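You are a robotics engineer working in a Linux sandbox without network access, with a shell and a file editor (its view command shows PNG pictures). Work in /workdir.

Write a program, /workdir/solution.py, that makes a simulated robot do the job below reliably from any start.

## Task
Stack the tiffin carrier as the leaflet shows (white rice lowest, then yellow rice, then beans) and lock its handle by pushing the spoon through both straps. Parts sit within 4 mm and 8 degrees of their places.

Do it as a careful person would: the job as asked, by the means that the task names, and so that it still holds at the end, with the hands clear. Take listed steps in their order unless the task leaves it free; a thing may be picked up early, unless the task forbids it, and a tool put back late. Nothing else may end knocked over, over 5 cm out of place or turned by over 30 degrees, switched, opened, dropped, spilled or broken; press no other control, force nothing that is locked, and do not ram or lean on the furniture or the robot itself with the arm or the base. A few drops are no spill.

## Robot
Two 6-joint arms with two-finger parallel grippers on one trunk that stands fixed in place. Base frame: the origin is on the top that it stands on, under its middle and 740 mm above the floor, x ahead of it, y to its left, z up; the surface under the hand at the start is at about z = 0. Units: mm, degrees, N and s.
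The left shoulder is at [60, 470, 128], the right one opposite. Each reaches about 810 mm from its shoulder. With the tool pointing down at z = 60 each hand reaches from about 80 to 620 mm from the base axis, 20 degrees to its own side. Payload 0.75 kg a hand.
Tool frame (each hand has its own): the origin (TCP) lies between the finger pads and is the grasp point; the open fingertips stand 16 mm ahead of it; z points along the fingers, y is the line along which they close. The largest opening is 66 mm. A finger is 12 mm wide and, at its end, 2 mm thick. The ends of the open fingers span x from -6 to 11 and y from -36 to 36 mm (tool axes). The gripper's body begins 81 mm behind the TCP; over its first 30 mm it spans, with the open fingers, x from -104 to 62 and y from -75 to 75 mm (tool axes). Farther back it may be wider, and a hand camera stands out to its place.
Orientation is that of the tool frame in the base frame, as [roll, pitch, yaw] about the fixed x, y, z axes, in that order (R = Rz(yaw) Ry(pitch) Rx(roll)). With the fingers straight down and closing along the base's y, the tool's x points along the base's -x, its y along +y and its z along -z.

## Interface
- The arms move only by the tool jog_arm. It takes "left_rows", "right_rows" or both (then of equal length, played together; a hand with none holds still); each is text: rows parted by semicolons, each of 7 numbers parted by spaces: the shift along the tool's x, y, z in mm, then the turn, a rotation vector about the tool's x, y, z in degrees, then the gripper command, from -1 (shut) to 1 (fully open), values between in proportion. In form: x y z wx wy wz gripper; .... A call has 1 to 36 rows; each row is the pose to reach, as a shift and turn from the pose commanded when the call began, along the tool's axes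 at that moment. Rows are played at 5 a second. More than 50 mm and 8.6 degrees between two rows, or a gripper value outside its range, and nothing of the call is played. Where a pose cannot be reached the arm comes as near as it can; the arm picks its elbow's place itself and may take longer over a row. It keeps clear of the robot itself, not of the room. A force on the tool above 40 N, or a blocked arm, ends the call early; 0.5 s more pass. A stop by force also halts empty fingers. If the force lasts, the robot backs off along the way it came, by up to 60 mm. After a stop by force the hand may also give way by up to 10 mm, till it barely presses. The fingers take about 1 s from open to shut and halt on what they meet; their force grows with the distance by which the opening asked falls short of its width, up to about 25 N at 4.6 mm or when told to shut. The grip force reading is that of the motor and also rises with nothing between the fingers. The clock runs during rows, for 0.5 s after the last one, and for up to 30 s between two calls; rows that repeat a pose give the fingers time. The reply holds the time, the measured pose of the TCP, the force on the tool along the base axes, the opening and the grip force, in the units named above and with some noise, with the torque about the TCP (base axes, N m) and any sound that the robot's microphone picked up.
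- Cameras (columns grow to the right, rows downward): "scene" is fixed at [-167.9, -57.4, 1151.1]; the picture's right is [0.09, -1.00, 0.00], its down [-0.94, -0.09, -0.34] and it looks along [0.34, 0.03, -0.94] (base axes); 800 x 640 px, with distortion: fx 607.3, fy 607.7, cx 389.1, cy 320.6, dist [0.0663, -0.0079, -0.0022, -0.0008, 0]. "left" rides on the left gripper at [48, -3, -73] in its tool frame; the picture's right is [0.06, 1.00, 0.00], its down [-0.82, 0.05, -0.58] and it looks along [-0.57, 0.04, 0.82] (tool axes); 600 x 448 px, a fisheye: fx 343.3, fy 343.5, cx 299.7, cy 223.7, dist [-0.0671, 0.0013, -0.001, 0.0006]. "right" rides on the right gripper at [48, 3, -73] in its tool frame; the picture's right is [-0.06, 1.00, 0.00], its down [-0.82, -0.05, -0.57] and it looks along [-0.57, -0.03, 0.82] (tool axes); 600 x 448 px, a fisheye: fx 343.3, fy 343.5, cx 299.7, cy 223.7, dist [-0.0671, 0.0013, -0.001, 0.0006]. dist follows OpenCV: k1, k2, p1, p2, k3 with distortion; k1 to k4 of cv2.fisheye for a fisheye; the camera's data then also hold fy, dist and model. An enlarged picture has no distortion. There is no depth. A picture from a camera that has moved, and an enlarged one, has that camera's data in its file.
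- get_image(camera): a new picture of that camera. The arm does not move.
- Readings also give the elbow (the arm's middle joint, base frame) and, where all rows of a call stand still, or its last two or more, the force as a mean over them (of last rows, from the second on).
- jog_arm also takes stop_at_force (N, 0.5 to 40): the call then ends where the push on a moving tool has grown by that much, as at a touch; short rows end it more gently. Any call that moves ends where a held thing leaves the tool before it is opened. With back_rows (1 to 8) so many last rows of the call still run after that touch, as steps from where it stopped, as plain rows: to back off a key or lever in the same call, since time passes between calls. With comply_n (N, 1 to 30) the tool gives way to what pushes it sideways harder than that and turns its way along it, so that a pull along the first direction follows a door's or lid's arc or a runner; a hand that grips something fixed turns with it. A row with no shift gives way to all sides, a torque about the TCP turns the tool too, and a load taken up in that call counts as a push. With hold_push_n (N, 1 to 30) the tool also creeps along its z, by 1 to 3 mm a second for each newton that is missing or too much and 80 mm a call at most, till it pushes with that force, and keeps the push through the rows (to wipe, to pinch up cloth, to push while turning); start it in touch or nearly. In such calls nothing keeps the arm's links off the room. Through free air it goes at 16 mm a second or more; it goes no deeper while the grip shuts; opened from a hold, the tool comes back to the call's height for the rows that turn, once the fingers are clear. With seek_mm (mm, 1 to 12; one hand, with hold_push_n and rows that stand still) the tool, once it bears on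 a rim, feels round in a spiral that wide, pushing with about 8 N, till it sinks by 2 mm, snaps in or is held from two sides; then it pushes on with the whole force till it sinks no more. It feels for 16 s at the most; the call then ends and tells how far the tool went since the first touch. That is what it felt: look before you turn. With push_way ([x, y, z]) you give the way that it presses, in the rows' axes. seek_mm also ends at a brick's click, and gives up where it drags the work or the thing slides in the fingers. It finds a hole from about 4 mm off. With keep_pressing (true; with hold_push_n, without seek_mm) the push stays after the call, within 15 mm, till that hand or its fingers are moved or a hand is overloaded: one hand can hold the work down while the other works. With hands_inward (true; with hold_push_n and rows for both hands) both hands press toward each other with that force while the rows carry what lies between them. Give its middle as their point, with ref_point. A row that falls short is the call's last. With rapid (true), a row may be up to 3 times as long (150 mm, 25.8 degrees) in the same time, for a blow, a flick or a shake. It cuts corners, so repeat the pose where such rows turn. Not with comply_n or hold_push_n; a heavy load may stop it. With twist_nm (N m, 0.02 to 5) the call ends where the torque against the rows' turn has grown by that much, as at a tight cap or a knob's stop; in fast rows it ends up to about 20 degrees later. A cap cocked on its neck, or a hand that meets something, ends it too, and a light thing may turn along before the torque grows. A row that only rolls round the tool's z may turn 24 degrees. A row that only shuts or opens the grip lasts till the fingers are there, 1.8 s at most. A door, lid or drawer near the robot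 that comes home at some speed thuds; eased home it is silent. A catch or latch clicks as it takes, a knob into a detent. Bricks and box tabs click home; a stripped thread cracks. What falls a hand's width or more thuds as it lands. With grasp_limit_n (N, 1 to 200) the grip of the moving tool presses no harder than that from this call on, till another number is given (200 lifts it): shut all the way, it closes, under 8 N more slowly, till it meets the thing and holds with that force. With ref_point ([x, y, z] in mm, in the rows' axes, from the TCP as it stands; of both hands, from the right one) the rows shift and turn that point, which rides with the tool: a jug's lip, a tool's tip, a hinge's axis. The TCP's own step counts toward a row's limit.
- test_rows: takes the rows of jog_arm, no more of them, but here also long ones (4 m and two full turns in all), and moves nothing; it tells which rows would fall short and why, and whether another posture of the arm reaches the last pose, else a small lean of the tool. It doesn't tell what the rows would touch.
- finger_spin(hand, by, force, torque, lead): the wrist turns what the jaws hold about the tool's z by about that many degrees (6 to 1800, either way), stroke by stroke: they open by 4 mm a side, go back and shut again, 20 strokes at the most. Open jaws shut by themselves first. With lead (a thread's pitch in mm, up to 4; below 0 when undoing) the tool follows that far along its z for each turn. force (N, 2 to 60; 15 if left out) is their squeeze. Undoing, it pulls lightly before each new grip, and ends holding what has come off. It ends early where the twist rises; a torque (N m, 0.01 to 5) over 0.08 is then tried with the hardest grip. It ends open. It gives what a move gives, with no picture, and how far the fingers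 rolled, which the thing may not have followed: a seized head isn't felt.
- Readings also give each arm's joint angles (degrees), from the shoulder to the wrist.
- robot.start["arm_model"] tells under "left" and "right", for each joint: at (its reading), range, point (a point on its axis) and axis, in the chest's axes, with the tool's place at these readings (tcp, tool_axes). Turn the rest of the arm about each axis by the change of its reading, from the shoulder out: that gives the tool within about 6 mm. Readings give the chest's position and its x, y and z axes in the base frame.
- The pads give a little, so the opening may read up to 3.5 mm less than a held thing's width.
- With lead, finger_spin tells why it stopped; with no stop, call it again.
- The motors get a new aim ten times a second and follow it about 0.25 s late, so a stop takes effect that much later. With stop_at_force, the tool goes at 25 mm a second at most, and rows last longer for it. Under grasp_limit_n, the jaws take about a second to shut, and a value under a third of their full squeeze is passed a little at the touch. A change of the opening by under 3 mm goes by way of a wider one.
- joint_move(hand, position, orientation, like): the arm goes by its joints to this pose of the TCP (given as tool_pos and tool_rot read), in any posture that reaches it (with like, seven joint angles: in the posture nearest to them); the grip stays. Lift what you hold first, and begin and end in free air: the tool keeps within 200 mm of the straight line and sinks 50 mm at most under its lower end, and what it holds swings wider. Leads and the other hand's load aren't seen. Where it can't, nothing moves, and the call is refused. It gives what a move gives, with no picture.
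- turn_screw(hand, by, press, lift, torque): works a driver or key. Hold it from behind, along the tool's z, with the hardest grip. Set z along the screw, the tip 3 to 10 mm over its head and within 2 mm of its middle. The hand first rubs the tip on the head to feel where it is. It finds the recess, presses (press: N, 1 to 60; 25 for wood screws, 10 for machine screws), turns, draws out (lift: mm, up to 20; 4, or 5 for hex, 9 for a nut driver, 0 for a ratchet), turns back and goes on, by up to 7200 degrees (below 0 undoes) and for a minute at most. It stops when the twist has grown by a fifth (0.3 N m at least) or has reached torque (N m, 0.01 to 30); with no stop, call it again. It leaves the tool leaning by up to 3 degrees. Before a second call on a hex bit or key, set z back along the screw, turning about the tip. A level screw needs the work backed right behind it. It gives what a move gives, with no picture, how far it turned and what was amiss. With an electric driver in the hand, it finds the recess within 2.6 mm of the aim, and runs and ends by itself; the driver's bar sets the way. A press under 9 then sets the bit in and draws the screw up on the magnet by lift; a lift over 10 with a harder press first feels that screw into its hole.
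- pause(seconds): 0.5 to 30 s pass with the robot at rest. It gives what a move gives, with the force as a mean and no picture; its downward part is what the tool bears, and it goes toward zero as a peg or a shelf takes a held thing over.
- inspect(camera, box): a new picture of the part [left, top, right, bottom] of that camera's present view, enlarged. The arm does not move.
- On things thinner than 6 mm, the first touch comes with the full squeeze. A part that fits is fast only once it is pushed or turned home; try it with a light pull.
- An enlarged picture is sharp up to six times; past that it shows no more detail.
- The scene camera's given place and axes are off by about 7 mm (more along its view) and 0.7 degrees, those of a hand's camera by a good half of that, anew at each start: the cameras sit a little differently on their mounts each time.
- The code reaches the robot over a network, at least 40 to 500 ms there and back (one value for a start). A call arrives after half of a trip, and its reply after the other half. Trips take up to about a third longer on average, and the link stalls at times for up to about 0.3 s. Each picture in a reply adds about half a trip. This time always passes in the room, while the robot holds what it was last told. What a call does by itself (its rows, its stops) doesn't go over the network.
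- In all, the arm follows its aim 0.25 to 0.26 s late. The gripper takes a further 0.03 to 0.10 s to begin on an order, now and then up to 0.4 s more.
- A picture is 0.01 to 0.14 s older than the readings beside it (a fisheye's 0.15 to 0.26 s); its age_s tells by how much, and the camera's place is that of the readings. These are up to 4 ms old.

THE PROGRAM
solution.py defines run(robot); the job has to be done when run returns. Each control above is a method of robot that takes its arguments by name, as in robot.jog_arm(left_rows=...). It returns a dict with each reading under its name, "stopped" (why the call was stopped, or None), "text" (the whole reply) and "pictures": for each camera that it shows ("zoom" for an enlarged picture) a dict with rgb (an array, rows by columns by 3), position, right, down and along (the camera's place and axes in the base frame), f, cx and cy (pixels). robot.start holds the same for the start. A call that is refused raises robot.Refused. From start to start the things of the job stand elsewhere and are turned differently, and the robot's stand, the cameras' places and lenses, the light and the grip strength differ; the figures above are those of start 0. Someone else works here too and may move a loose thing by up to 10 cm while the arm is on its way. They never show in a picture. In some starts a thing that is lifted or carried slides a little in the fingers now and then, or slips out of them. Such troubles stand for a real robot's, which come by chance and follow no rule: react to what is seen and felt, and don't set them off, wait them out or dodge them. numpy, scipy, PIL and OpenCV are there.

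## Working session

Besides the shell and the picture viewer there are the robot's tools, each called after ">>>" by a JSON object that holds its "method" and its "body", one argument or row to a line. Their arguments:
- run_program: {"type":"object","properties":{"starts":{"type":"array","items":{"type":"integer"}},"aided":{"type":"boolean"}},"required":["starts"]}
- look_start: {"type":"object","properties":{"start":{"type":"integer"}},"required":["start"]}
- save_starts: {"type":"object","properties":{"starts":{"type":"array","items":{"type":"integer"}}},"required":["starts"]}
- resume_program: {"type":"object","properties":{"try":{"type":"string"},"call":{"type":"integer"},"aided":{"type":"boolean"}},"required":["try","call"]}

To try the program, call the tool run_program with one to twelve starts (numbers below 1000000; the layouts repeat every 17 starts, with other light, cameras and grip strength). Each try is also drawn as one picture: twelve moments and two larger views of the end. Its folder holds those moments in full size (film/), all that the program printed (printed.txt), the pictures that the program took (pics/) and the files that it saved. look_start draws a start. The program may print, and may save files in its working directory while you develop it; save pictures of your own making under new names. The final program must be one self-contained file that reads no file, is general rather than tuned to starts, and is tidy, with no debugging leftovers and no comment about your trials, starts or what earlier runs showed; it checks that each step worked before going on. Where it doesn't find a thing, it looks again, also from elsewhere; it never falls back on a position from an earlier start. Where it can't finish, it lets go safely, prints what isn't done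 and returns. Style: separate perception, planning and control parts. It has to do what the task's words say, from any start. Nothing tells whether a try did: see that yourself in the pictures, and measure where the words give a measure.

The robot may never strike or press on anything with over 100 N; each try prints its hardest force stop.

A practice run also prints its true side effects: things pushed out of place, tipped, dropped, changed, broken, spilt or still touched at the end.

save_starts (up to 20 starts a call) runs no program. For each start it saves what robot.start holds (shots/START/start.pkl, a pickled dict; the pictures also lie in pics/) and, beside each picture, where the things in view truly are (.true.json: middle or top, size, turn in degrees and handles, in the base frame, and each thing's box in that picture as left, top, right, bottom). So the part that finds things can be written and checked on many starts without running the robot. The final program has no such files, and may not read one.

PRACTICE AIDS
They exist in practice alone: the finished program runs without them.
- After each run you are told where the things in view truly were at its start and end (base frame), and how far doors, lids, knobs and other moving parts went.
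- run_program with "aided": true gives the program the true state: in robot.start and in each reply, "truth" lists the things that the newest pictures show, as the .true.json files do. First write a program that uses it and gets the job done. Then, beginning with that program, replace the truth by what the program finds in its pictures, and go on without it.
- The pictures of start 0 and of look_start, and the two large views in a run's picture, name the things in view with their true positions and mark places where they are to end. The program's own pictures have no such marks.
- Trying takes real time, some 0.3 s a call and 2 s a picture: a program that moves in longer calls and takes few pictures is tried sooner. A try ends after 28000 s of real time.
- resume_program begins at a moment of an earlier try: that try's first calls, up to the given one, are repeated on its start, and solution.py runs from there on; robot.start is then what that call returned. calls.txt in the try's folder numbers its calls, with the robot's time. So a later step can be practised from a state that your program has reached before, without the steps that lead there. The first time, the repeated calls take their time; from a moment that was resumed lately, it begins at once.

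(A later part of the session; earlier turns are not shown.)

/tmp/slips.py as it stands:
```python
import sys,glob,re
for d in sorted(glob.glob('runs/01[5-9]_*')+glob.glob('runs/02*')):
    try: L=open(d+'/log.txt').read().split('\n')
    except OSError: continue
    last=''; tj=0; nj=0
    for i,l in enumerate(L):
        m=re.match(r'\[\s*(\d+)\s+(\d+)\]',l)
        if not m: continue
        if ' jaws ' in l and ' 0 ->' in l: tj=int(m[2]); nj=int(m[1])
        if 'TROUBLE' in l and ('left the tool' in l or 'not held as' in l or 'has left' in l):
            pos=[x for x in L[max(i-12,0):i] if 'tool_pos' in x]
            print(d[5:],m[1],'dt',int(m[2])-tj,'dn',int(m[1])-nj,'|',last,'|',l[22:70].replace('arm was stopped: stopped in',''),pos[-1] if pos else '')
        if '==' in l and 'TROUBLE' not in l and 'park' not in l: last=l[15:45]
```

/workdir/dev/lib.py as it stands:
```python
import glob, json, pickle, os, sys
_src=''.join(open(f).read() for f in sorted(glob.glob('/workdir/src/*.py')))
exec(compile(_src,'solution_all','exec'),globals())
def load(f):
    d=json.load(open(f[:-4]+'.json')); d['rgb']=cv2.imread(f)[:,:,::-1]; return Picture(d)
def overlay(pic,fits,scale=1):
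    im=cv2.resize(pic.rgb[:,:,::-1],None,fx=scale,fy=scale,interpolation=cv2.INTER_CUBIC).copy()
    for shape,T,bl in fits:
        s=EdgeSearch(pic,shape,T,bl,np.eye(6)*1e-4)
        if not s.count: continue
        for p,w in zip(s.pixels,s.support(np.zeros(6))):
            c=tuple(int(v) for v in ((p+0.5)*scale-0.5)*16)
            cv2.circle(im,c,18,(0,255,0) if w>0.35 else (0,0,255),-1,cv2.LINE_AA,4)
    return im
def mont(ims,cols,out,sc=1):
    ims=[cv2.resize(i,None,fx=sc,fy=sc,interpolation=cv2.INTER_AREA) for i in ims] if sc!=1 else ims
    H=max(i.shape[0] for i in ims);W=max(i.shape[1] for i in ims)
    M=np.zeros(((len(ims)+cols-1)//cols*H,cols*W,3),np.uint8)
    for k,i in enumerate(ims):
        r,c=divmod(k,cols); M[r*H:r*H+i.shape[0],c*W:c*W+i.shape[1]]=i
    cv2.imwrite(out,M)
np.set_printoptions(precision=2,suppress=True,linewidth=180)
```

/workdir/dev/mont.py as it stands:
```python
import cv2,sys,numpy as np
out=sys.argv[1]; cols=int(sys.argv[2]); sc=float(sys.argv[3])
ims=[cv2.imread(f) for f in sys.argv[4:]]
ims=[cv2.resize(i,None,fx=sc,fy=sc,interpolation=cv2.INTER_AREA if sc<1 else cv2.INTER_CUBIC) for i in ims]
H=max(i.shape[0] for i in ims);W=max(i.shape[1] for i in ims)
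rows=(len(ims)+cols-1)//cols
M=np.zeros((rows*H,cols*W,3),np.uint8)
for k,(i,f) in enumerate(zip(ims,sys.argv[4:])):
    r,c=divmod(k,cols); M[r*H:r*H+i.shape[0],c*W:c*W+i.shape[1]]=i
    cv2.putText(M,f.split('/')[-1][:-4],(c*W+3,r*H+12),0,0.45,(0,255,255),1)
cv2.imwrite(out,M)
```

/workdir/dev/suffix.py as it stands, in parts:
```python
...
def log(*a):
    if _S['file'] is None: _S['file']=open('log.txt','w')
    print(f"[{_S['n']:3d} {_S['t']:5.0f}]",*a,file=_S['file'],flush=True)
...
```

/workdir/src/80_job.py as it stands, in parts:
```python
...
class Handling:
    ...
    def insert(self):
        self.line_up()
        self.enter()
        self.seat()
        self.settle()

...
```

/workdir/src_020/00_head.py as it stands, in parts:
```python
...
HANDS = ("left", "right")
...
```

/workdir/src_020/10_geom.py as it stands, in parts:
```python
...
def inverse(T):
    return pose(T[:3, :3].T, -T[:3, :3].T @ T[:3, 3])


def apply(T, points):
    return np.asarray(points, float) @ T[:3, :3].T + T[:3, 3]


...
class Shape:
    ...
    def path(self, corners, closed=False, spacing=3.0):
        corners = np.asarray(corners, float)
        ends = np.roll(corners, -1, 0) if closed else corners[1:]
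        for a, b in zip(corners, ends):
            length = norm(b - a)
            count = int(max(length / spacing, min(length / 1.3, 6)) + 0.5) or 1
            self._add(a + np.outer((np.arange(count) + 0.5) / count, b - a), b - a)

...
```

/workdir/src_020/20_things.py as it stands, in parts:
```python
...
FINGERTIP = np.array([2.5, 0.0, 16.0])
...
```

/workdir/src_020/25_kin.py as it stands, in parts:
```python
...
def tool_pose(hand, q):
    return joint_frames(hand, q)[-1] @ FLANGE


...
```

```bash
cd /workdir && cat > /tmp/slide2.py <<'E'
import sys; sys.path.insert(0,'/workdir/dev')
from lib import *
np.set_printoptions(precision=1)
for d in sorted(glob.glob('/workdir/runs/01[6-9]_*')+glob.glob('/workdir/runs/02*')):
    if len(sys.argv)>1 and not os.path.basename(d).startswith(sys.argv[1]): continue
    try: fits,_=pickle.load(open(d+'/log.pkl','rb'))
    except Exception: continue
    runs=[]; prev=None
    for f in fits:
        held=[(n,h) for n,h in f['holder'].items() if h in HANDS]
        if not held: prev=None; continue
        n,h=held[0]
        G=inverse(f['poses'][n])@tool_pose(h,f['joints'][h])
        if prev!=n: runs.append((n,[]))
        prev=n
        tip=apply(G,FINGERTIP); top={'white rice':58,'yellow rice':50,'beans':42,'lid':24,'handle':50.3,'spoon':0}[n]
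        runs[-1][1].append((f['n'],top-tip[2],f['poses'][n][2,3]))
    out=[]
    for n,r in runs:
        dep=np.array([x[1] for x in r])
        if n!='spoon' and dep[0]-dep.min()>2.5:
            s=f'{n[:5]} {dep[0]:.0f}'; last=dep[0]
            for k,(c,v,z) in enumerate(r):
                if abs(v-last)>1.6: s+=f'>{v:.0f}(k{k},z{z:.0f})'; last=v
            out.append(s+f' end z{r[-1][2]:.0f}')
    if out: print(d[-11:],' | '.join(out))
E
python3 /tmp/slide2.py; python3 /tmp/slips.py | cut -c1-170
```

```text
/016_start1 white 12>7(k7,z189) end z4 | yello 13>11(k10,z197) end z57
016_start14 white 10>8(k24,z44) end z49
/016_start3 lid 10>6(k19,z173) end z141
/016_start9 white 14>7(k7,z184)>5(k38,z7)>3(k49,z4) end z4 | yello 13>10(k37,z96) end z57
017_start15 lid 8>6(k10,z199) end z141
017_start20 white 12>6(k7,z197) end z4 | beans 14>9(k10,z193) end z104 | handl 8>5(k10,z197) end z165
017_start26 white 13>11(k13,z141) end z4 | yello 12>9(k19,z149) end z58 | beans 13>7(k10,z189) end z104
017_start28 handl 8>5(k28,z170) end z165
018_start39 beans 13>11(k10,z191)>8(k19,z156) end z102 | handl 10>5(k10,z196) end z164
018_start42 white 12>9(k7,z195) end z4 | yello 13>10(k10,z198) end z57
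018_start47 yello 11>8(k39,z93)>5(k40,z92) end z57 | handl 6>4(k10,z196) end z166
018_start51 handl 11>7(k10,z196) end z165
019_start71 yello 10>7(k1,z35)>10(k9,z205) end z205
019_start76 white 13>8(k7,z190) end z4
020_start85 white 17>12(k7,z189) end z3
020_start86 yello 16>12(k1,z38) end z57
020_start95 yello 18>15(k10,z198) end z56 | beans 14>10(k9,z191)>3(k10,z191)>0(k33,z139) end z139
015_start14 246 dt 4 dn 2 | close_on handle |  the left  row 10 (le right_tool_pos: [290.6, -470.7, 308.9]
015_start14 264 dt 4 dn 2 | close_on handle |  the left  row 10 (le right_tool_pos: [290.7, -470.4, 309.1]
016_start1 176 dt 4 dn 2 | close_on lid |  the right  row 10 (r right_tool_pos: [322.3, -213.0, 73.2]
016_start13 42 dt 7 dn 4 | set_down white rice |  the right  row 11 (r right_tool_pos: [214.8, -113.4, 168.5]
016_start14 70 dt 46 dn 28 | steer white rice |  the left  row 6 (lef right_tool_pos: [285.4, -127.5, 268.8]
016_start14 91 dt 17 dn 7 | post_watcher yellow rice |  the left  row 17 (le right_tool_pos: [314.2, -59.1, 231.4]
016_start14 385 dt 145 dn 70 | set_down spoon |  the spoon is not held as it should be 
016_start7 89 dt 3 dn 1 | close_on yellow rice |  the yellow rice is not held as it should be 
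016_start9 41 dt 16 dn 7 | post_watcher white rice |  the right  row 18 (r right_tool_pos: [243.9, -163.2, 330.8]
017_start16 327 dt 21 dn 11 | set_down spoon |  the right  row 1 (ri right_tool_pos: [284.2, -239.1, 174.5]
017_start20 71 dt 4 dn 2 | withdraw white rice |  the left  row 10 (le right_tool_pos: [288.9, -465.7, 309.8]
017_start20 273 dt 4 dn 2 | withdraw handle |  the left  row 8 (lef right_tool_pos: [290.3, -468.7, 314.9]
017_start28 215 dt 15 dn 8 | post_watcher lid |  the left  row 10 (le right_tool_pos: [377.7, 48.6, 244.6]
017_start30 69 dt 2 dn 2 | withdraw white rice |  the white rice is not held as it should be 
017_start48 543 dt 71 dn 67 | advance spoon -47.0 |  the left  row 1 (lef right_tool_pos: [291.1, -123.0, 258.1]
018_start16 350 dt 3 dn 2 | advance spoon -86.5 |  the right  row 4 (ri right_tool_pos: [370.4, -107.3, 183.0]
018_start16 378 dt 14 dn 6 | withdraw spoon |  the spoon is not held as it should be 
018_start51 200 dt 2 dn 1 | withdraw lid |  the lid is not held as it should be 
018_start51 263 dt 4 dn 2 | withdraw handle |  the left  row 10 (le right_tool_pos: [295.5, -470.0, 309.0]
018_start51 280 dt 4 dn 2 | withdraw handle |  the left  row 10 (le right_tool_pos: [295.0, -470.2, 308.8]
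019_start68 70 dt 51 dn 24 | steer white rice |  the right  row 5 (ri right_tool_pos: [189.5, -95.3, 228.3]
019_start73 94 dt 54 dn 26 | post_watcher white rice |  the left  row 7 (lef right_tool_pos: [181.5, -60.2, 238.5]
019_start73 283 dt 15 dn 7 | post_watcher handle |  the left  row 9 (lef right_tool_pos: [207.0, -30.4, 262.4]
019_start75 119 dt 39 dn 14 | set_down yellow rice |  the left  row 7 (lef right_tool_pos: [424.5, -97.5, 225.2]
019_start76 135 dt 3 dn 1 | close_on yellow rice |  the yellow rice is not held as it should be 
019_start79 176 dt 3 dn 1 | close_on beans |  the beans is not held as it should be 
019_start79 265 dt 17 dn 8 | post_watcher lid |  the left  row 11 (le right_tool_pos: [376.6, 49.8, 241.5]
019_start79 389 dt 34 dn 11 | post_watcher spoon |  the left  row 6 (lef right_tool_pos: [374.3, 54.2, 240.9]
019_start79 437 dt 48 dn 31 | advance spoon -47.0 |  the left  row 8 (lef right_tool_pos: [375.4, 53.2, 239.1]
020_start86 106 dt 16 dn 7 | post_watcher yellow rice |  the left  row 15 (le right_tool_pos: [404.2, -66.1, 228.6]
020_start93 142 dt 30 dn 14 | steer yellow rice |  the left  row 7 (lef right_tool_pos: [176.6, 37.6, 232.2]
020_start94 329 dt 2 dn 1 | close_on spoon |  the spoon is not held as it should be 
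020_start94 349 dt 8 dn 6 | post_watcher spoon |  the spoon is not held as it should be 
020_start94 351 dt 11 dn 8 | set_down spoon |  the right  row 1 (ri right_tool_pos: [220.6, -288.9, 59.8]
020_start95 170 dt 41 dn 26 | seat beans |  the left  row 9 (lef right_tool_pos: [192.3, -60.3, 270.9]
```

```bash
cd /workdir && grep "WATCH" runs/020_start91/log.txt | sed -E 's/.*(\[ *[0-9]+ +[0-9]+\]).*WATCH ([a-z]+).* F\[[^]]*\](.*)/\1 \2 \3/' | awk '{k=$(NF-1) $NF; if(k!=p) print; p=k}' | head -40; grep -n "TROUBLE\|identify\|== plan\|FAULT\|in_place" runs/020_start91/log.txt | cut -c1-200 | tail -32
```

```text
[ 79   170] white [407.0, 138.0]t0
[135   285] white [407.0, 139.0]t0
[253   504] beans [407.0, 138.0]t0
[348   700] handle [407.0, 139.0]t0
[352   706] handle [407.0, 138.0]t0
[509  1044] spoon [409.0, 135.0]t0
[512  1048] spoon [410.0, 136.0]t0
[520  1056] spoon [410.0, 135.0]t0
[523  1059] spoon [410.0, 133.0]t0
[529  1066] spoon [411.0, 132.0]t0
[532  1070] spoon [417.0, 127.0]t0
[540  1079] spoon [418.0, 126.0]t0
[555  1096] spoon [433.0, 124.0]t0
[569  1111] spoon [441.0, 123.0]t0
[580  1124] spoon [453.0, 125.0]t0
[594  1140] spoon [462.0, 127.0]t0
[608  1155] spoon [466.0, 125.0]t0
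[622  1171] spoon [470.0, 122.0]t0
[627  1176] spoon [471.0, 121.0]t0
[636  1187] spoon [474.0, 120.0]t0
[650  1202] spoon [477.0, 119.0]t0
[652  1202] spoon [477.0, 118.0]t0
[664  1217] spoon [479.0, 118.0]t0
[678  1232] spoon [481.0, 117.0]t0
42:[ 40    70] == plan white rice right cost 0.5 tilt 0 at [ 0.  51.1 42. ] last False [120. 100.   0.]
69:[ 60   125] == plan white rice left cost 0.5 tilt 0 at [-5.3 50.8 42. ] last True [409.6 139.6   2.9]
141:[ 93   191] == FAULT ('trouble', 'white rice', 70)
142:[ 93   191] == TROUBLE injected
176:[115   235] == plan white rice left cost 1.0 tilt 0 at [ 0.  51.1 42. ] last True [409.2 139.6   2.9]
295:[165   329] == in_place white rice True
297:[166   335] == plan yellow rice left cost 0.3 tilt 0 at [-5.3 50.8 34. ] last True [408.9 139.8  56.9]
430:[208   418] == in_place yellow rice True
432:[209   422] == plan beans left cost 0.1 tilt 0 at [-5.3 50.8 26. ] last True [409.  140.  102.9]
557:[253   504] == in_place beans True
559:[254   508] == plan lid right cost 3.0 tilt 0 at [ 0.   0.  13.8] last False [320.   0.   0.]
584:[273   556] == plan lid left cost 3.0 tilt 0 at [ 0.   0.  13.8] last True [411.1 139.6 140.5]
697:[311   626] == in_place lid True
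699:[312   629] == plan handle left cost 1.2 tilt 22 at [ 3.9  3.7 37.4] last True [410.5 140.4 164.9]
813:[352   706] == in_place handle True
815:[353   709] == plan spoon right cost 7.9 tilt 0 at [ 41.   0. -10.] last False [270.    0.    4.8]
846:[378   769] == plan spoon left cost 7.6 tilt 4 at [41.4 -0.  -6.8] last True [397.5 142.6 171.8]
871:[393   822] == FAULT ('fall', 'spoon', 100) [234.3 172.6 214.3]
874:[395   826] == TROUBLE injected
880:[399   832] == identify spoon [400.9 142.1]  spoon: n251 0.63 0.61 0.59 0.47
893:[401   832] == in_place spoon False
894:[401   832] == plan spoon left cost 8.1 tilt 20 at [38.2  0.  -8.7] last True [397.8 142.8 172. ]
1140:[467   948] == TROUBLE the spoon is not to be seen in the carrier
1146:[470   954] == identify None [373.7 147.4]  spoon: n135 0.32
1149:[472   956] == identify None [401.2 142.3]  spoon: n105 0.39 0.38 0.31 0.29
1150:[473   956] == identify spoon [401.2 142.3]  spoon: n210 0.62 0.48 0.44 0.40
1163:[475   956] == in_place spoon False
1164:[475   956] == plan spoon left cost 7.3 tilt 8 at [39.8  0.  -9.6] last True [397.6 143.6 172.1]
2043:[689  1243] == TROUBLE the spoon sticks
2070:[704  1282] == plan spoon left cost 8.2 tilt 16 at [38.7  0.  -9. ] last True [471.1 106.7 171.2]
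2284:[767  1392] == in_place spoon False
2337:[781  1412] == in_place spoon True
```

```bash
cd /workdir && grep -n "TROUBLE\|identify\|== plan\|FAULT\|jaws" runs/020_start94/log.txt | cut -c1-200 | tail -24; ls runs/020_start94/ov_3[1-5]* | tr '\n' ' '
```

```text
641:[295   492] == plan spoon right cost 5.2 tilt 8 at [39.8  0.  -9.6] last True [409.5 -99.8 172. ]
653:[304   528]  jaws right 0 -> 6.9
665:[310   544] == FAULT ('fall', 'spoon', 100) [ 290.7 -262.4  173.3]
666:[311   546]  jaws right 48 -> 47.6
667:[312   548]  jaws right 0 -> 0.2
668:[312   548] == TROUBLE injected
671:[313   550]  jaws right 44 -> 43.5
679:[320   569] == identify spoon [ 305. -265.]  spoon: n263 0.92
680:[320   569] == plan spoon right cost 10.4 tilt 16 at [77.2  0.  -7.1] last True [409.6 -99.8 172. ]
691:[328   601]  jaws right 0 -> 27.0
693:[329   603] == TROUBLE the spoon is not held as it should be
696:[330   605]  jaws right 44 -> 43.6
703:[336   620] == identify spoon [ 300. -275.]  spoon: n263 0.90
704:[336   620] == plan spoon right cost 11.5 tilt 4 at [78.5  0.  -7.8] last True [409.7 -99.7 172. ]
714:[343   646]  jaws right 0 -> 27.2
728:[349   654] == TROUBLE the spoon is not held as it should be
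749:[351   657] == TROUBLE the right arm was stopped: stopped in row 1 (right hand): the held thing left the tool; the commanded pose is now the measured one
752:[352   659]  jaws right 44 -> 44.6
759:[358   673] == identify spoon [ 290. -285.]  spoon: n263 0.90
760:[358   673] == plan spoon right cost 10.3 tilt 12 at [39.2  0.  -9.3] last True [409.7 -99.7 172. ]
771:[366   699]  jaws right 0 -> 6.7
931:[411   745]  jaws right 44 -> 43.5
945:[417   751]  jaws right 0 -> 27.2
982:[427   759]  jaws right 44 -> 44.3
runs/020_start94/ov_320.jpg runs/020_start94/ov_323.jpg runs/020_start94/ov_325.jpg runs/020_start94/ov_327.jpg runs/020_start94/ov_336.jpg runs/020_start94/ov_338.jpg runs/020_start94/ov_340.jpg runs/020_start94/ov_342.jpg runs/020_start94/ov_345.jpg runs/020_start94/ov_347.jpg runs/020_start94/ov_348.jpg runs/020_start94/ov_349.jpg runs/020_start94/ov_358.jpg 
```

```bash
cd /workdir && sed -n 1164,2045p runs/020_start91/log.txt | grep "WATCH\|==" | cut -c1-200 | head -70
```

```text
[475   956] == plan spoon left cost 7.3 tilt 8 at [39.8  0.  -9.6] last True [397.6 143.6 172.1]
[475   956] == pick spoon
[475   956] == park  right
[481  1004] == close_on spoon
[487  1014] == insert spoon
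[487  1014] == line_up spoon
[487  1014] == post_watcher spoon
[495  1028]   WATCH spoon est c[181.   -5.7 163.1] rpy[-2.6 -2.2 -0.1] z166.1 tip[81.5 -5.4 -9.7] true c[177.9  -3.1 164. ] yaw0 tilt2 F[410.4 141.5][407.0, 138.0]t0
[495  1028] == pierce spoon 57.5
[495  1028] == mount_ledge spoon
[496  1032] == steer spoon
[498  1032]   WATCH spoon est c[173.6  -0.5 173.6] rpy[-0.7 -0.2 -0. ] z176.6 tip[74.  -0.3  4.2] true c[170.6   2.6 174. ] yaw0 tilt2 F[410.5 141.4][407.0, 138.0]t0
[501  1036]   WATCH spoon est c[162.2  -0.3 172.6] rpy[-0.3 -0.2  0.3] z175.6 tip[62.6 -0.8  3.2] true c[159.3   3.5 173. ] yaw0 tilt2 F[410.5 141.4][407.0, 138.0]t0
[501  1036] == steer spoon
[503  1036]   WATCH spoon est c[161.9  -0.8 172.3] rpy[-0.5 -0.2  0.4] z175.3 tip[62.4 -1.4  2.9] true c[159.3   3.5 173. ] yaw0 tilt2 F[410.5 141.3][407.0, 138.0]t0
[506  1041]   WATCH spoon est c[161.    0.3 168.3] rpy[-0.3 -0.   0.3] z171.3 tip[61.5 -0.2 -0.8] true c[157.9   5.2 170. ] yaw0 tilt3 F[410.5 141.2][407.0, 138.0]t0
[509  1044]   WATCH spoon est c[159.6  -5.6 167.3] rpy[ 0.1  0.4 -3.4] z170.3 tip[60.3  0.3 -1. ] true c[155.9   0.4 170. ] yaw-4 tilt3 F[411.7 138.9][409.0, 135.0]t0
[512  1048]   WATCH spoon est c[160.2  -1.3 168.5] rpy[-0.1 -0.4  0.1] z171.5 tip[60.7 -1.5 -1.3] true c[157.1   5.6 171. ] yaw0 tilt4 F[411.9 138.9][410.0, 136.0]t0
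[512  1048] == steer spoon
[514  1048]   WATCH spoon est c[160.4  -1.6 168.9] rpy[-0.2 -0.8  0.4] z171.9 tip[60.9 -2.3 -1.5] true c[158.    5.8 171. ] yaw0 tilt4 F[411.9 138.9][410.0, 136.0]t0
[517  1053]   WATCH spoon est c[160.8  -1.4 169.6] rpy[-0.4 -0.9  0. ] z172.6 tip[61.3 -1.4 -1. ] true c[156.9   6.6 172. ] yaw0 tilt4 F[412.  138.8][410.0, 136.0]t0
[520  1056]   WATCH spoon est c[161.2  -2.7 169.8] rpy[-0.8 -1.1 -0.3] z172.8 tip[61.7 -2.1 -1.2] true c[157.1   5.6 172. ] yaw0 tilt3 F[412.1 138.6][410.0, 135.0]t0
[523  1059]   WATCH spoon est c[161.3  -6.6 170.1] rpy[ 0.1 -1.5 -2.1] z173.1 tip[61.8 -3.1 -1.5] true c[156.9   2.1 173. ] yaw-2 tilt4 F[413.2 136.6][410.0, 133.0]t0
[526  1062]   WATCH spoon est c[161.5  -1.8 171.1] rpy[ 2.2 -1.7  0.4] z174.1 tip[61.9 -2.7 -0.7] true c[156.3   7.1 173. ] yaw0 tilt6 F[413.4 136.4][410.0, 133.0]t0
[529  1066]   WATCH spoon est c[161.5  -1.7 169.7] rpy[ 1.6 -0.7 -0.5] z172.7 tip[62.  -0.8 -0.5] true c[157.4   2.7 172. ] yaw-2 tilt5 F[413.5 136.1][411.0, 132.0]t0
[532  1070]   WATCH spoon est c[158.6 -17.  167.2] rpy[ 0.3  0.1 -7.1] z170.2 tip[59.9 -4.7 -1.7] true c[156.  -9. 169.] yaw-9 tilt4 F[418.6 131.1][417.0, 127.0]t0
[535  1074]   WATCH spoon est c[159.6  -1.8 169.7] rpy[-0.  -0.7  0.3] z172.7 tip[60.  -2.4 -0.5] true c[157.   5. 171.] yaw-1 tilt4 F[418.8 131.1][417.0, 127.0]t0
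[535  1074] == steer spoon
[537  1074]   WATCH spoon est c[159.7  -2.6 169.6] rpy[-0.  -0.7  0.4] z172.6 tip[60.2 -3.3 -0.6] true c[157.   5. 171.] yaw-1 tilt4 F[418.9 131. ][417.0, 127.0]t0
[540  1079]   WATCH spoon est c[159.7  -2.1 169.8] rpy[ 0.4 -0.8  0.4] z172.8 tip[60.2 -2.8 -0.5] true c[157.   6. 172.] yaw0 tilt5 F[419.1 130.7][418.0, 126.0]t0
[543  1082]   WATCH spoon est c[159.9  -2.3 169.5] rpy[ 0.6 -1.   0.5] z172.5 tip[60.4 -3.2 -1.2] true c[157.1   4.3 172. ] yaw-1 tilt5 F[419.2 130.5][418.0, 126.0]t0
[546  1085]   WATCH spoon est c[159.3   0.7 171. ] rpy[ 1.1 -0.4 -0.1] z174.0 tip[59.8  0.8  1.3] true c[157.2   8.3 173. ] yaw-2 tilt5 F[419.3 130.4][418.0, 126.0]t0
[549  1088]   WATCH spoon est c[160.8  -0.2 170.5] rpy[ 0.9 -0.8 -0. ] z173.5 tip[61.2 -0.3  0.1] true c[157.2   8.3 173. ] yaw-2 tilt5 F[419.5 130.2][418.0, 126.0]t0
[552  1092]   WATCH spoon est c[149.8  -2.5 168.9] rpy[-0.3 -0.1 -0.7] z171.9 tip[50.3 -1.3 -0.3] true c[147.2   7.4 172. ] yaw-3 tilt4 F[419.5 130.1][418.0, 126.0]t0
[552  1092] == advance spoon -47.0
[555  1096]   WATCH spoon est c[143.8 -13.1 167.2] rpy[ 0.5  1.1 -7.7] z170.2 tip[45.2  0.2  0.1] true c[141.9   1.2 172. ] yaw-8 tilt4 F[432.7 128.3][433.0, 124.0]t0
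[555  1096] == steer spoon
[557  1096]   WATCH spoon est c[143.8 -13.9 167.1] rpy[ 0.4  1.4 -7.7] z170.1 tip[45.3 -0.6  0.6] true c[141.9   1.2 172. ] yaw-8 tilt4 F[433.  127.7][433.0, 124.0]t0
[560  1101]   WATCH spoon est c[146.4  -0.9 170. ] rpy[ 7.1  0.9 -0.8] z173.0 tip[46.9  0.1  2.6] true c[143.   12.1 173. ] yaw-1 tilt10 F[433.4 127.3][433.0, 124.0]t0
[563  1104]   WATCH spoon est c[148.8   0.5 169.7] rpy[ 7.6 -0.1 -0. ] z172.7 tip[49.3  0.1  0.6] true c[146.2  13.8 173. ] yaw0 tilt11 F[433.5 127.1][433.0, 124.0]t0
[566  1107]   WATCH spoon est c[154.7  -2.4 167.9] rpy[ 6.5 -1.  -0.4] z170.9 tip[55.2 -2.  -2.8] true c[152.1  12.2 171. ] yaw-1 tilt10 F[433.7 126.8][433.0, 124.0]t0
[569  1111]   WATCH spoon est c[143.9  -6.4 168.1] rpy[-0.1  0.4 -4.2] z171.1 tip[44.7  0.9 -0.2] true c[143.    7.7 171. ] yaw-4 tilt3 F[440.  126.1][441.0, 123.0]t0
[569  1111] == steer spoon
[571  1111]   WATCH spoon est c[143.4  -7.1 167.8] rpy[-0.3  0.6 -4. ] z170.8 tip[44.2 -0.1 -0.3] true c[143.    7.7 172. ] yaw-4 tilt3 F[440.1 125.9][441.0, 123.0]t0
[574  1116]   WATCH spoon est c[145.1  -0.5 168.7] rpy[ 3.2 -0.   0.3] z171.7 tip[45.6 -1.2 -0.3] true c[143.9  13.7 172. ] yaw0 tilt7 F[440.3 125.7][441.0, 123.0]t0
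[577  1119]   WATCH spoon est c[149.7  -1.7 169. ] rpy[ 2.6 -0.3 -0.1] z172.0 tip[50.2 -1.7 -0.5] true c[147.9  13.  172. ] yaw0 tilt7 F[440.5 125.6][441.0, 123.0]t0
[580  1124]   WATCH spoon est c[143.9  -5.3 168.1] rpy[ 0.1  0.1 -3.5] z171.1 tip[44.6  0.7 -0.8] true c[143.9   8.3 171. ] yaw-3 tilt4 F[451.1 128. ][453.0, 125.0]t0
[580  1124] == steer spoon
[582  1124]   WATCH spoon est c[143.4  -5.6 168.1] rpy[ 0.1  0.1 -3.2] z171.1 tip[44.  -0.1 -0.7] true c[143.9   8.3 172. ] yaw-3 tilt4 F[451.4 128.2][453.0, 125.0]t0
[585  1129]   WATCH spoon est c[144.7   0.1 168.7] rpy[ 2.9 -0.2  0.2] z171.7 tip[45.2 -0.4 -0.7] true c[143.9  13.4 172. ] yaw0 tilt7 F[451.7 128. ][453.0, 125.0]t0
[588  1132]   WATCH spoon est c[149.   -1.2 168.8] rpy[ 2.2 -0.1  0. ] z171.8 tip[49.5 -1.4 -0.4] true c[147.8  12.5 172. ] yaw-1 tilt7 F[452.  127.9][453.0, 125.0]t0
[591  1135]   WATCH spoon est c[152.1  -1.1 168.9] rpy[ 2.3 -0.2  0.2] z171.9 tip[52.6 -1.6 -0.3] true c[151.   12.9 172. ] yaw0 tilt7 F[452.2 127.8][453.0, 125.0]t0
[594  1140]   WATCH spoon est c[142.9  -4.1 168.1] rpy[ 0.2  0.  -3.1] z171.1 tip[43.6  1.3 -0.8] true c[144.   8. 171.] yaw-4 tilt4 F[460.6 129.1][462.0, 127.0]t0
[594  1140] == steer spoon
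[596  1140]   WATCH spoon est c[141.3  -0.2 168.5] rpy[ 0.2 -0.1 -1.2] z171.5 tip[41.8  1.8 -0.7] true c[143.    8.3 171. ] yaw-4 tilt4 F[460.1 128.9][462.0, 127.0]t0
[599  1144]   WATCH spoon est c[141.2  -1.6 169.2] rpy[ 0.9 -0.6 -0.3] z172.2 tip[41.7 -1.2 -0.8] true c[143.6   9.5 172. ] yaw-2 tilt5 F[460.2 128.6][462.0, 127.0]t0
[602  1148]   WATCH spoon est c[149.3  -1.3 168.8] rpy[ 1.2 -0.4  0.6] z171.8 tip[49.8 -2.4 -0.8] true c[153.   10.3 172. ] yaw-1 tilt5 F[460.2 128.3][462.0, 127.0]t0
[605  1151]   WATCH spoon est c[149.6  -1.9 169.3] rpy[ 1.  -0.   0.4] z172.3 tip[50.1 -2.7  0.2] true c[153.   10.3 173. ] yaw-1 tilt5 F[460.4 128. ][462.0, 127.0]t0
[608  1155]   WATCH spoon est c[138.9  -7.5 168.2] rpy[ 0.1  0.  -4.5] z171.2 tip[39.7  0.3 -0.8] true c[143.8   5.2 172. ] yaw-6 tilt4 F[463.9 125.9][466.0, 125.0]t0
[608  1155] == steer spoon
[610  1155]   WATCH spoon est c[138.5  -8.2 167.8] rpy[ 0.1  0.1 -4.1] z170.8 tip[39.3 -1.  -1. ] true c[143.8   5.2 172. ] yaw-6 tilt4 F[464.2 125.5][466.0, 125.0]t0
[613  1160]   WATCH spoon est c[139.3  -1.5 168.3] rpy[ 3.7 -0.   0.2] z171.3 tip[39.8 -2.1 -0.8] true c[143.8   9.  172. ] yaw-3 tilt7 F[464.5 124.8][466.0, 125.0]t0
[616  1163]   WATCH spoon est c[140.8  -0.4 169.6] rpy[4.1 0.5 0.9] z172.6 tip[41.3 -2.1  1.5] true c[145.4  10.6 173. ] yaw-2 tilt8 F[464.8 124.6][466.0, 125.0]t0
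[619  1166]   WATCH spoon est c[147.4  -1.7 168.6] rpy[ 3.5 -0.2  0.3] z171.6 tip[47.9 -2.4 -0.7] true c[152.4   9.4 172. ] yaw-2 tilt7 F[465.1 124.2][466.0, 125.0]t0
[622  1171]   WATCH spoon est c[137.  -12.5 167.8] rpy[ 0.  -0.3 -7. ] z170.8 tip[38.2 -0.4 -1.7] true c[142.6   0.6 172. ] yaw-8 tilt4 F[469.  121.4][470.0, 122.0]t0
[622  1171] == steer spoon
[624  1171]   WATCH spoon est c[136.2 -13.  167.7] rpy[-0.1 -0.2 -6.8] z170.7 tip[37.4 -1.1 -1.6] true c[141.7   1.  172. ] yaw-8 tilt4 F[469.2 121.1][470.0, 122.0]t0
[627  1176]   WATCH spoon est c[137.8  -0.9 169.5] rpy[ 6.4 -0.5 -0.3] z172.5 tip[38.3 -0.7 -0.4] true c[143.8   8.5 173. ] yaw-3 tilt10 F[469.6 120.4][471.0, 121.0]t0
[630  1179]   WATCH spoon est c[139.5  -0.8 170.6] rpy[ 6.8 -0.1  0.1] z173.6 tip[40.  -1.4  1.4] true c[145.1   9.  174. ] yaw-2 tilt10 F[469.8 120.2][471.0, 121.0]t0
[633  1182]   WATCH spoon est c[146.2  -1.6 169.8] rpy[ 6.7 -0.5  0.2] z172.7 tip[46.6 -2.3 -0.1] true c[152.7   9.1 173. ] yaw-2 tilt10 F[470.  119.9][471.0, 121.0]t0
```

```bash
cd /workdir && sed -n 874,1145p runs/020_start91/log.txt | grep "WATCH\|==\|jaws" | cut -c1-200 | head -60
```

```text
[395   826] == TROUBLE injected
[395   826] == recover spoon
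[395   826] == release spoon 24.0
[396   829]  jaws left 44 -> 44.3
[399   832] == identify spoon [400.9 142.1]  spoon: n251 0.63 0.61 0.59 0.47
[401   832]   WATCH spoon est c[152.8  -2.2   5.4] rpy[-0.   1.5 -4.6] z8.4 tip[  53.8    5.8 -161.1] true c[172.4  -6.2   1. ] yaw-5 tilt2 F[411.3 140.7][407.0, 138.0]t0
[401   832] == in_place spoon False
[401   832] == plan spoon left cost 8.1 tilt 20 at [38.2  0.  -8.7] last True [397.8 142.8 172. ]
[401   832] == pick spoon
[401   832] == park  right
[406   864] == close_on spoon
[410   871]  jaws left 0 -> 6.9
[412   874] == insert spoon
[412   874] == line_up spoon
[412   874] == post_watcher spoon
[420   888]   WATCH spoon est c[177.9   1.7 167.6] rpy[-1.3 -0.8 -0.5] z170.6 tip[78.3  2.7 -2.7] true c[199.6   0.1 166. ] yaw-1 tilt1 F[410.9 140.7][407.0, 138.0]t0
[420   888] == pierce spoon 57.5
[420   888] == mount_ledge spoon
[421   893] == steer spoon
[423   893]   WATCH spoon est c[171.7  -1.1 170.7] rpy[-1.  -0.4 -0. ] z173.7 tip[72.2 -1.   0.9] true c[194.1  -3.  170. ] yaw0 tilt2 F[410.9 140.8][407.0, 138.0]t0
[426   896]   WATCH spoon est c[171.4   0.6 174.7] rpy[-0.4  0.5  0.4] z177.7 tip[71.9 -0.2  6.5] true c[193.8  -1.  173. ] yaw0 tilt3 F[410.9 140.7][407.0, 138.0]t0
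[429   899]   WATCH spoon est c[174.3   1.6 174. ] rpy[-0.3 -0.2 -0.2] z177.0 tip[74.7  2.   4.5] true c[195.5   0.3 173. ] yaw-1 tilt3 F[410.9 140.7][407.0, 138.0]t0
[432   903]   WATCH spoon est c[172.    0.4 174.3] rpy[-0.4 -0.   0. ] z177.3 tip[72.5  0.4  5.2] true c[194.7  -0.9 173. ] yaw0 tilt3 F[410.9 140.7][407.0, 138.0]t0
[435   906]   WATCH spoon est c[162.3  -0.3 170.6] rpy[-0.3 -0.2  0.5] z173.6 tip[62.8 -1.1  1.1] true c[184.7  -1.8 169. ] yaw0 tilt3 F[410.9 140.7][407.0, 138.0]t0
[435   906] == steer spoon
[437   906]   WATCH spoon est c[162.   -0.1 170.5] rpy[-0.3 -0.2  0.4] z173.5 tip[62.5 -0.9  1.1] true c[184.5  -0.8 170. ] yaw0 tilt3 F[410.9 140.7][407.0, 138.0]t0
[440   912]   WATCH spoon est c[160.7  -0.4 170.3] rpy[-0.5 -0.4 -0.2] z173.3 tip[61.2  0.   0.7] true c[182.8  -2.2 169. ] yaw-1 tilt3 F[410.9 140.7][407.0, 138.0]t0
[443   916]   WATCH spoon est c[150.4  -0.6 169. ] rpy[-0.3 -0.1 -0.3] z172.0 tip[50.9 -0.  -0.2] true c[172.6  -2.1 168. ] yaw-1 tilt3 F[410.9 140.7][407.0, 138.0]t0
[443   916] == advance spoon -47.0
[446   920]   WATCH spoon est c[121.8   0.2 170. ] rpy[ 0.4  0.2 -0. ] z173.0 tip[22.3  0.2  1.4] true c[143.9  -1.6 169. ] yaw0 tilt3 F[410.9 140.7][407.0, 138.0]t0
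[449   924]   WATCH spoon est c[ 92.7  -0.3 168.5] rpy[-0.1 -0.2  0.4] z171.5 tip[-6.9 -0.9 -0.9] true c[115.3  -1.  167. ] yaw0 tilt3 F[410.9 140.7][407.0, 138.0]t0
[452   929]   WATCH spoon est c[ 64.7   0.9 168.4] rpy[ 0.3  0.1 -0.3] z171.4 tip[-34.8   1.5  -0.4] true c[ 87.7  -0.3 168. ] yaw-1 tilt3 F[410.9 140.7][407.0, 138.0]t0
[455   932]   WATCH spoon est c[ 53.6  -1.5 169.4] rpy[-0.  -0.   0.1] z172.4 tip[-45.9  -1.7   0.4] true c[ 75.9  -2.6 168. ] yaw0 tilt2 F[410.9 140.8][407.0, 138.0]t0
[455   932] == pierce spoon -55.0
[455   932] == steer spoon
[457   932]   WATCH spoon est c[ 53.2  -1.5 169.5] rpy[ 0.4 -0.1  0.1] z172.5 tip[-46.3  -1.7   0.3] true c[ 74.7  -1.8 169. ] yaw0 tilt2 F[410.9 140.8][407.0, 138.0]t0
[460   938]   WATCH spoon est c[ 48.2   1.2 170.2] rpy[ 1.8 -0.1 -0.1] z173.2 tip[-51.3   1.1   1. ] true c[ 70.2   0.4 169. ] yaw0 tilt4 F[410.9 140.9][407.0, 138.0]t0
[463   942]   WATCH spoon est c[ 37.3  -0.5 169.2] rpy[-0.1  0.2 -0.1] z172.2 tip[-62.2  -0.3   0.6] true c[ 59.2  -0.7 168. ] yaw0 tilt2 F[411.  140.9][407.0, 138.0]t0
[463   942] == seat spoon
[463   942] == release spoon 24.0
[464   946]  jaws left 44 -> 43.8
[467   948] == TROUBLE the spoon is not to be seen in the carrier
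```

```bash
cd /workdir && python3 dev/mont.py /tmp/m.png 3 0.7 runs/020_start91/ov_{399,403,405,407,490,497,502,503,505}.jpg 2>&1 | tail -1; sed -n 874,930p runs/020_start91/log.txt | grep "fit\|wide\|ident" | cut -c1-150 | head -30; awk '/^\[49[0-9]|^\[50[0-6]/' runs/020_start91/log.txt | grep "fit\|wide" | cut -c1-150
```

```text
[399   832] == identify spoon [400.9 142.1]  spoon: n251 0.63 0.61 0.59 0.47
[400   832]    fit r frame       q0.58 n350 d[-0.1  0.6 -0.   0.2  0.  -0.1] sd[2.2 1.8 2.8 0.3 0.3 0.4]
[400   832]    wide r frame       q0.58 n354 d[-0.1  0.9  0.   0.3  0.  -0.4]
[400   832]    fit r handle      q0.55 n344 d[-0.1  0.  -0.  -0.  -0.  -0. ] sd[0.4 0.5 0.4 0.3 0.2 0.3]
[400   832]    wide r handle      q0.55 n344 d[-0.1  0.1 -0.  -0.1 -0.   0. ]
[400   832]    fit r spoon       q0.09 n122 d[-2.5  6.9 -1.9  0.  -7.1 -0.8] sd[5.6 5.2 3.  4.9 3.5 1.1]
[400   832]    wide r spoon       q0.62 n123 d[-5.   9.3 -6.8  3.9 -9.5 -3.3]
[401   832]    fit l frame       q0.54 n325 d[-2.6 10.9  1.4  1.2  0.7 -0.6] sd[3.4 4.8 4.2 0.6 0.5 1. ]
[401   832]    wide l frame       q0.55 n369 d[-2.2 10.7  2.5  1.2  1.  -0.4]
[401   832]    fit l handle      q0.68 n319 d[-0.2 -0.5 -0.6  0.2 -0.2  0.2] sd[1.2 0.6 1.3 0.3 0.3 0.5]
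[401   832]    fit l spoon       q0.31 n136 d[ 0.6  3.7  3.2  0.2 -3.4  3.7] sd[1.7 1.8 2.1 2.2 1.8 1.8]
[401   832]    wide l spoon       q0.67 n126 d[ 1.5 -4.1 -1.7 -0.9 -0.7  4. ]
[404   860]    fit l spoon       q0.66 n241 d[ 0.3  1.  -2.  -0.6 -1.3 -0.1] sd[4.1 4.7 6.2 3.7 3.6 1. ]
[404   860]    wide l spoon       q0.65 n221 d[-18.1   1.1  -2.7  -0.7  -2.   -0.1]
[406   864]    fit l spoon       q0.62 n192 d[ 0.   0.3 -0.4 -0.1 -0.3 -0.1] sd[2.4 2.6 2.9 2.7 1.5 0.6]
[406   864]    wide l spoon       q0.61 n187 d[-4.5  0.3 -0.6 -0.2 -0.5 -0.1]
[408   866]    fit l spoon       q0.62 n188 d[ 0.  -0.1 -0.5 -0.1 -0.3 -0.1] sd[2.  1.9 2.1 2.4 1.  0.5]
[408   866]    wide l spoon       q0.61 n183 d[-5.3 -0.1 -0.6 -0.1 -0.3 -0.1]
[412   874]    fit l spoon       q0.57 n139 d[-0.1 -0.2  0.  -0.1  0.  -0.5] sd[1.9 1.4 2.  2.7 1.7 1.5]
[412   874]    wide l spoon       q0.56 n139 d[-0.3 -0.2  0.  -0.2  0.2 -0.5]
[414   880]    fit r frame       q0.54 n255 d[ 2.8  0.3 -1.3  0.2 -0.3  0.1] sd[8.1 5.1 7.2 0.8 1.  0.9]
[414   880]    wide r frame       q0.51 n161 d[ 6.5 -7.5 -3.2  0.3 -0.3  2.4]
[414   880]    fit r handle      q0.58 n380 d[-0.   0.2 -0.1 -0.1  0.  -0.1] sd[0.4 0.6 0.4 0.3 0.3 0.3]
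[414   880]    wide r handle      q0.58 n380 d[-0.   0.3 -0.1 -0.1  0.  -0.2]
[415   880]    fit l spoon       q0.52 n137 d[-0.1  0.1 -0.1 -0.1 -0.2 -0.1] sd[1.7 0.3 1.4 2.5 1.5 0.3]
[415   880]    wide l spoon       q0.52 n136 d[ 0.2  0.1 -0.3 -0.1 -0.6 -0. ]
[418   888]    fit r frame       q0.56 n265 d[ 0.1  0.1 -0.3  0.1 -0.   0. ] sd[1.6 1.4 2.2 0.3 0.3 0.3]
[418   888]    wide r frame       q0.56 n261 d[ 0.1 -0.1 -0.3  0.  -0.   0.2]
[418   888]    fit r handle      q0.58 n381 d[ 0.1  0.1 -0.1 -0.   0.  -0. ] sd[0.3 0.5 0.4 0.2 0.2 0.3]
[418   888]    wide r handle      q0.58 n381 d[ 0.   0.1 -0.1 -0.   0.  -0. ]
[490  1021]    fit l spoon       q0.87 n 57 d[ 0.2  0.1 -0.7  0.  -0.3  0. ] sd[1.  0.3 2.  2.  1.1 0.5]
[493  1028]    fit r frame       q0.54 n277 d[ 0.5 -0.  -0.3  0.1  0.   0. ] sd[2.  1.6 2.4 0.3 0.3 0.3]
[493  1028]    wide r frame       q0.56 n273 d[ 1.3 -3.1 -0.6  0.1 -0.1  2.6]
[493  1028]    fit r handle      q0.58 n373 d[-0.8  0.3 -0.1 -0.1  0.1  0.1] sd[0.3 0.4 0.4 0.2 0.2 0.2]
[493  1028]    wide r handle      q0.59 n371 d[-0.9  0.5 -0.  -0.1  0.   0.5]
[494  1028]    fit r handle      q0.53 n403 d[-0.4  0.2 -0.  -0.1  0.1  0.1] sd[0.3 0.4 0.3 0.2 0.1 0.2]
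[494  1028]    wide r handle      q0.53 n402 d[-0.6  0.4  0.  -0.1  0.1  0.4]
[494  1028]    fit r frame       q0.49 n249 d[ 0.4 -0.2  0.   0.1  0.1 -0.1] sd[0.4 0.6 0.2 0.2 0.1 0.2]
[494  1028]    wide r frame       q0.52 n244 d[ 1.5 -3.5 -0.2 -0.1 -0.1  2.3]
[494  1028]    fit r spoon       q0.70 n142 d[-0.  -4.  -4.8 -2.5 -2.3 -0.1] sd[3.7 4.  4.4 2.1 1.2 1.1]
[495  1028]    fit l spoon       q0.85 n 58 d[ 0.   0.  -0.2  0.1  0.1  0. ] sd[0.9 0.2 1.5 1.4 0.6 0.4]
[495  1028]    fit l frame       q0.00 n  0 d[0. 0. 0. 0. 0. 0.] sd[3.7 5.5 3.6 0.8 0.6 0.9]
[495  1028]    wide l frame       q0.00 n  0 d[0. 0. 0. 0. 0. 0.]
[495  1028]    fit l handle      q0.00 n  0 d[0. 0. 0. 0. 0. 0.] sd[2.3 4.3 3.6 0.8 0.6 0.9]
[495  1028]    wide l handle      q0.00 n  0 d[0. 0. 0. 0. 0. 0.]
[497  1032]    fit r handle      q0.54 n403 d[-0.5  0.3  0.  -0.   0.2  0.1] sd[1.6 1.  2.2 0.3 0.3 0.3]
[497  1032]    wide r handle      q0.54 n402 d[-0.5  0.3  0.  -0.1  0.1  0.4]
[497  1032]    fit r frame       q0.50 n247 d[ 0.8 -0.3  0.   0.1  0.  -0.1] sd[0.6 0.7 0.3 0.2 0.2 0.2]
[497  1032]    wide r frame       q0.53 n236 d[ 1.8 -3.6 -0.3 -0.1 -0.1  2.3]
[497  1032]    fit r spoon       q0.71 n141 d[-0.1 -0.6  0.4 -0.8 -0.2  0.1] sd[2.5 3.2 2.1 1.4 0.7 1. ]
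[498  1032]    fit l spoon       q0.85 n 58 d[ 0.1  0.  -0.2  0.1  0.1 -0. ] sd[0.8 0.2 1.3 1.2 0.6 0.3]
[498  1032]    fit l frame       q0.00 n  0 d[0. 0. 0. 0. 0. 0.] sd[3.7 5.5 3.3 0.8 0.6 0.9]
[498  1032]    wide l frame       q0.00 n  0 d[0. 0. 0. 0. 0. 0.]
[498  1032]    fit l handle      q0.00 n  0 d[0. 0. 0. 0. 0. 0.] sd[2.4 4.3 3.3 0.8 0.6 0.9]
[498  1032]    wide l handle      q0.00 n  0 d[0. 0. 0. 0. 0. 0.]
[500  1036]    fit r handle      q0.53 n405 d[-0.3  0.4  0.1 -0.   0.2  0.1] sd[1.3 0.8 2.1 0.2 0.2 0.3]
[500  1036]    wide r handle      q0.54 n404 d[-0.3  0.4  0.1 -0.   0.1  0.4]
[500  1036]    fit r frame       q0.50 n244 d[ 0.6 -0.2  0.   0.1  0.1 -0. ] sd[0.6 0.7 0.3 0.2 0.2 0.2]
[500  1036]    wide r frame       q0.50 n242 d[ 0.9 -1.1 -0.1 -0.  -0.   0.3]
[500  1036]    fit r spoon       q0.74 n128 d[-0.1 -0.7  0.2 -0.4 -0.   0.1] sd[2.6 3.2 2.1 1.1 0.6 1. ]
[501  1036]    fit l spoon       q0.85 n 58 d[ 0.   0.  -0.1  0.1  0.1 -0. ] sd[0.7 0.2 1.3 1.  0.6 0.3]
[501  1036]    fit l frame       q0.00 n  0 d[0. 0. 0. 0. 0. 0.] sd[3.8 5.6 3.2 0.8 0.6 0.9]
[501  1036]    wide l frame       q0.00 n  0 d[0. 0. 0. 0. 0. 0.]
[501  1036]    fit l handle      q0.00 n  0 d[0. 0. 0. 0. 0. 0.] sd[2.5 4.4 3.2 0.8 0.6 0.9]
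[501  1036]    wide l handle      q0.00 n  0 d[0. 0. 0. 0. 0. 0.]
[502  1036]    fit r handle      q0.54 n403 d[-0.3  0.2  0.  -0.   0.1  0.1] sd[0.3 0.4 0.3 0.2 0.1 0.2]
[502  1036]    wide r handle      q0.54 n402 d[-0.4  0.3  0.1 -0.   0.1  0.3]
[502  1036]    fit r frame       q0.51 n247 d[ 0.3 -0.2  0.   0.1  0.1 -0. ] sd[0.4 0.5 0.2 0.1 0.1 0.2]
[502  1036]    wide r frame       q0.51 n241 d[ 0.7 -1.1 -0.1 -0.   0.   0.4]
[502  1036]    fit r spoon       q0.75 n129 d[-0.1 -0.6 -0.6 -0.3  0.1  0.1] sd[2.4 3.1 1.3 1.  0.6 1. ]
[503  1036]    fit l spoon       q0.85 n 59 d[ 0.1  0.  -0.1  0.1  0.   0. ] sd[0.7 0.2 1.2 0.9 0.6 0.3]
[503  1036]    fit l frame       q0.00 n  0 d[0. 0. 0. 0. 0. 0.] sd[3.6 5.5 3.  0.8 0.6 0.9]
[503  1036]    wide l frame       q0.00 n  0 d[0. 0. 0. 0. 0. 0.]
[503  1036]    fit l handle      q0.00 n  0 d[0. 0. 0. 0. 0. 0.] sd[2.4 4.3 3.  0.8 0.6 0.9]
[503  1036]    wide l handle      q0.00 n  0 d[0. 0. 0. 0. 0. 0.]
[505  1041]    fit r handle      q0.55 n401 d[-0.4  0.3  0.  -0.   0.1  0.1] sd[1.6 0.9 1.6 0.2 0.2 0.3]
[505  1041]    wide r handle      q0.55 n400 d[-0.5  0.3  0.  -0.   0.1  0.3]
[505  1041]    fit r frame       q0.51 n242 d[ 0.7 -0.2 -0.   0.1  0.  -0.1] sd[0.6 0.6 0.3 0.2 0.2 0.2]
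[505  1041]    wide r frame       q0.50 n237 d[ 1.  -1.  -0.1  0.  -0.   0.3]
[505  1041]    fit r spoon       q0.76 n127 d[ 0.4 -0.6  0.  -0.2 -0.2  0. ] sd[2.4 3.2 1.9 0.9 0.6 1. ]
[506  1041]    fit l spoon       q0.85 n 59 d[ 0.   0.  -0.1  0.1  0.   0. ] sd[0.7 0.2 1.1 0.9 0.6 0.2]
[506  1041]    fit l frame       q0.00 n  0 d[0. 0. 0. 0. 0. 0.] sd[3.6 5.5 3.1 0.8 0.6 0.9]
[506  1041]    wide l frame       q0.00 n  0 d[0. 0. 0. 0. 0. 0.]
[506  1041]    fit l handle      q0.00 n  0 d[0. 0. 0. 0. 0. 0.] sd[2.4 4.3 3.1 0.8 0.6 0.9]
[506  1041]    wide l handle      q0.00 n  0 d[0. 0. 0. 0. 0. 0.]
```

View /tmp/m.png

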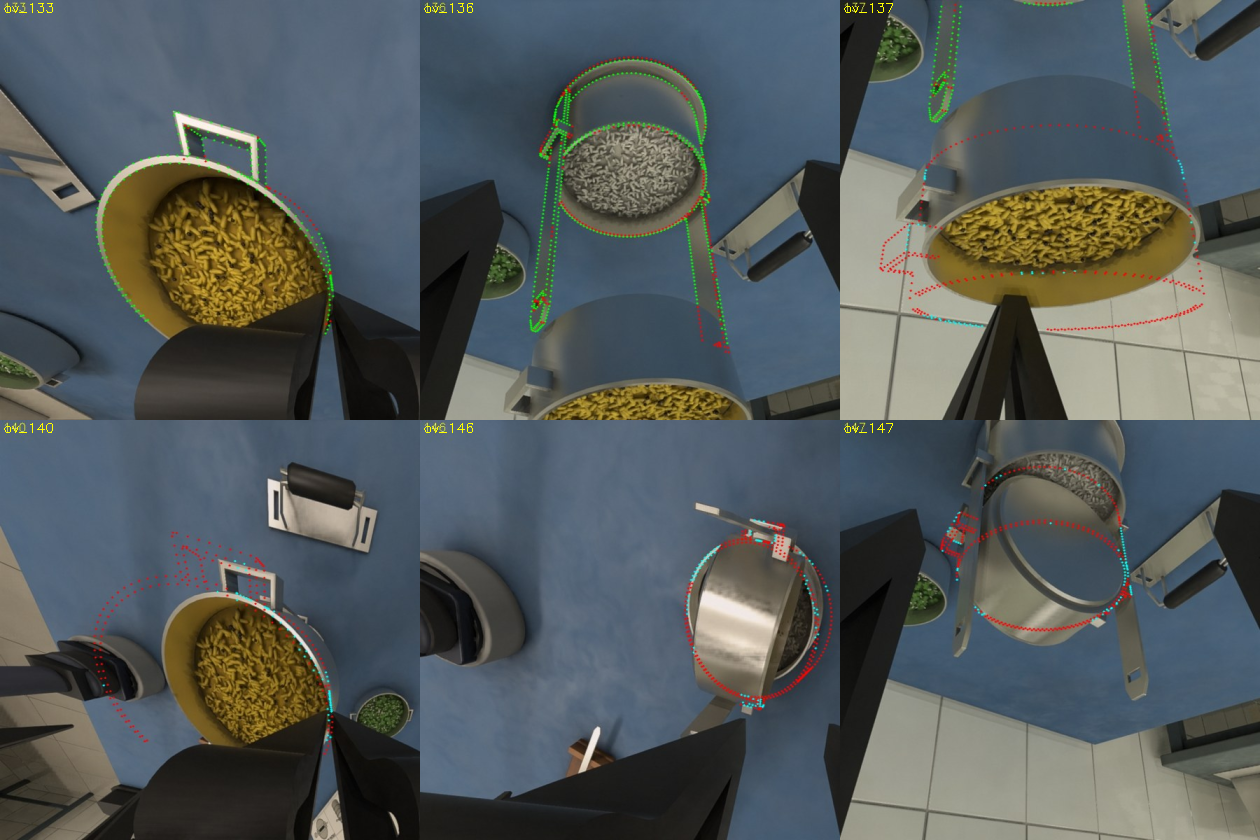

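```bash
cd /workdir && rm /tmp/m.png; python3 dev/mont.py /tmp/m.png 3 0.7 runs/020_start91/ov_{399,404,408,419,420,490,493,502,503}.jpg; ls /tmp/m.png
```

```text
/tmp/m.png
```

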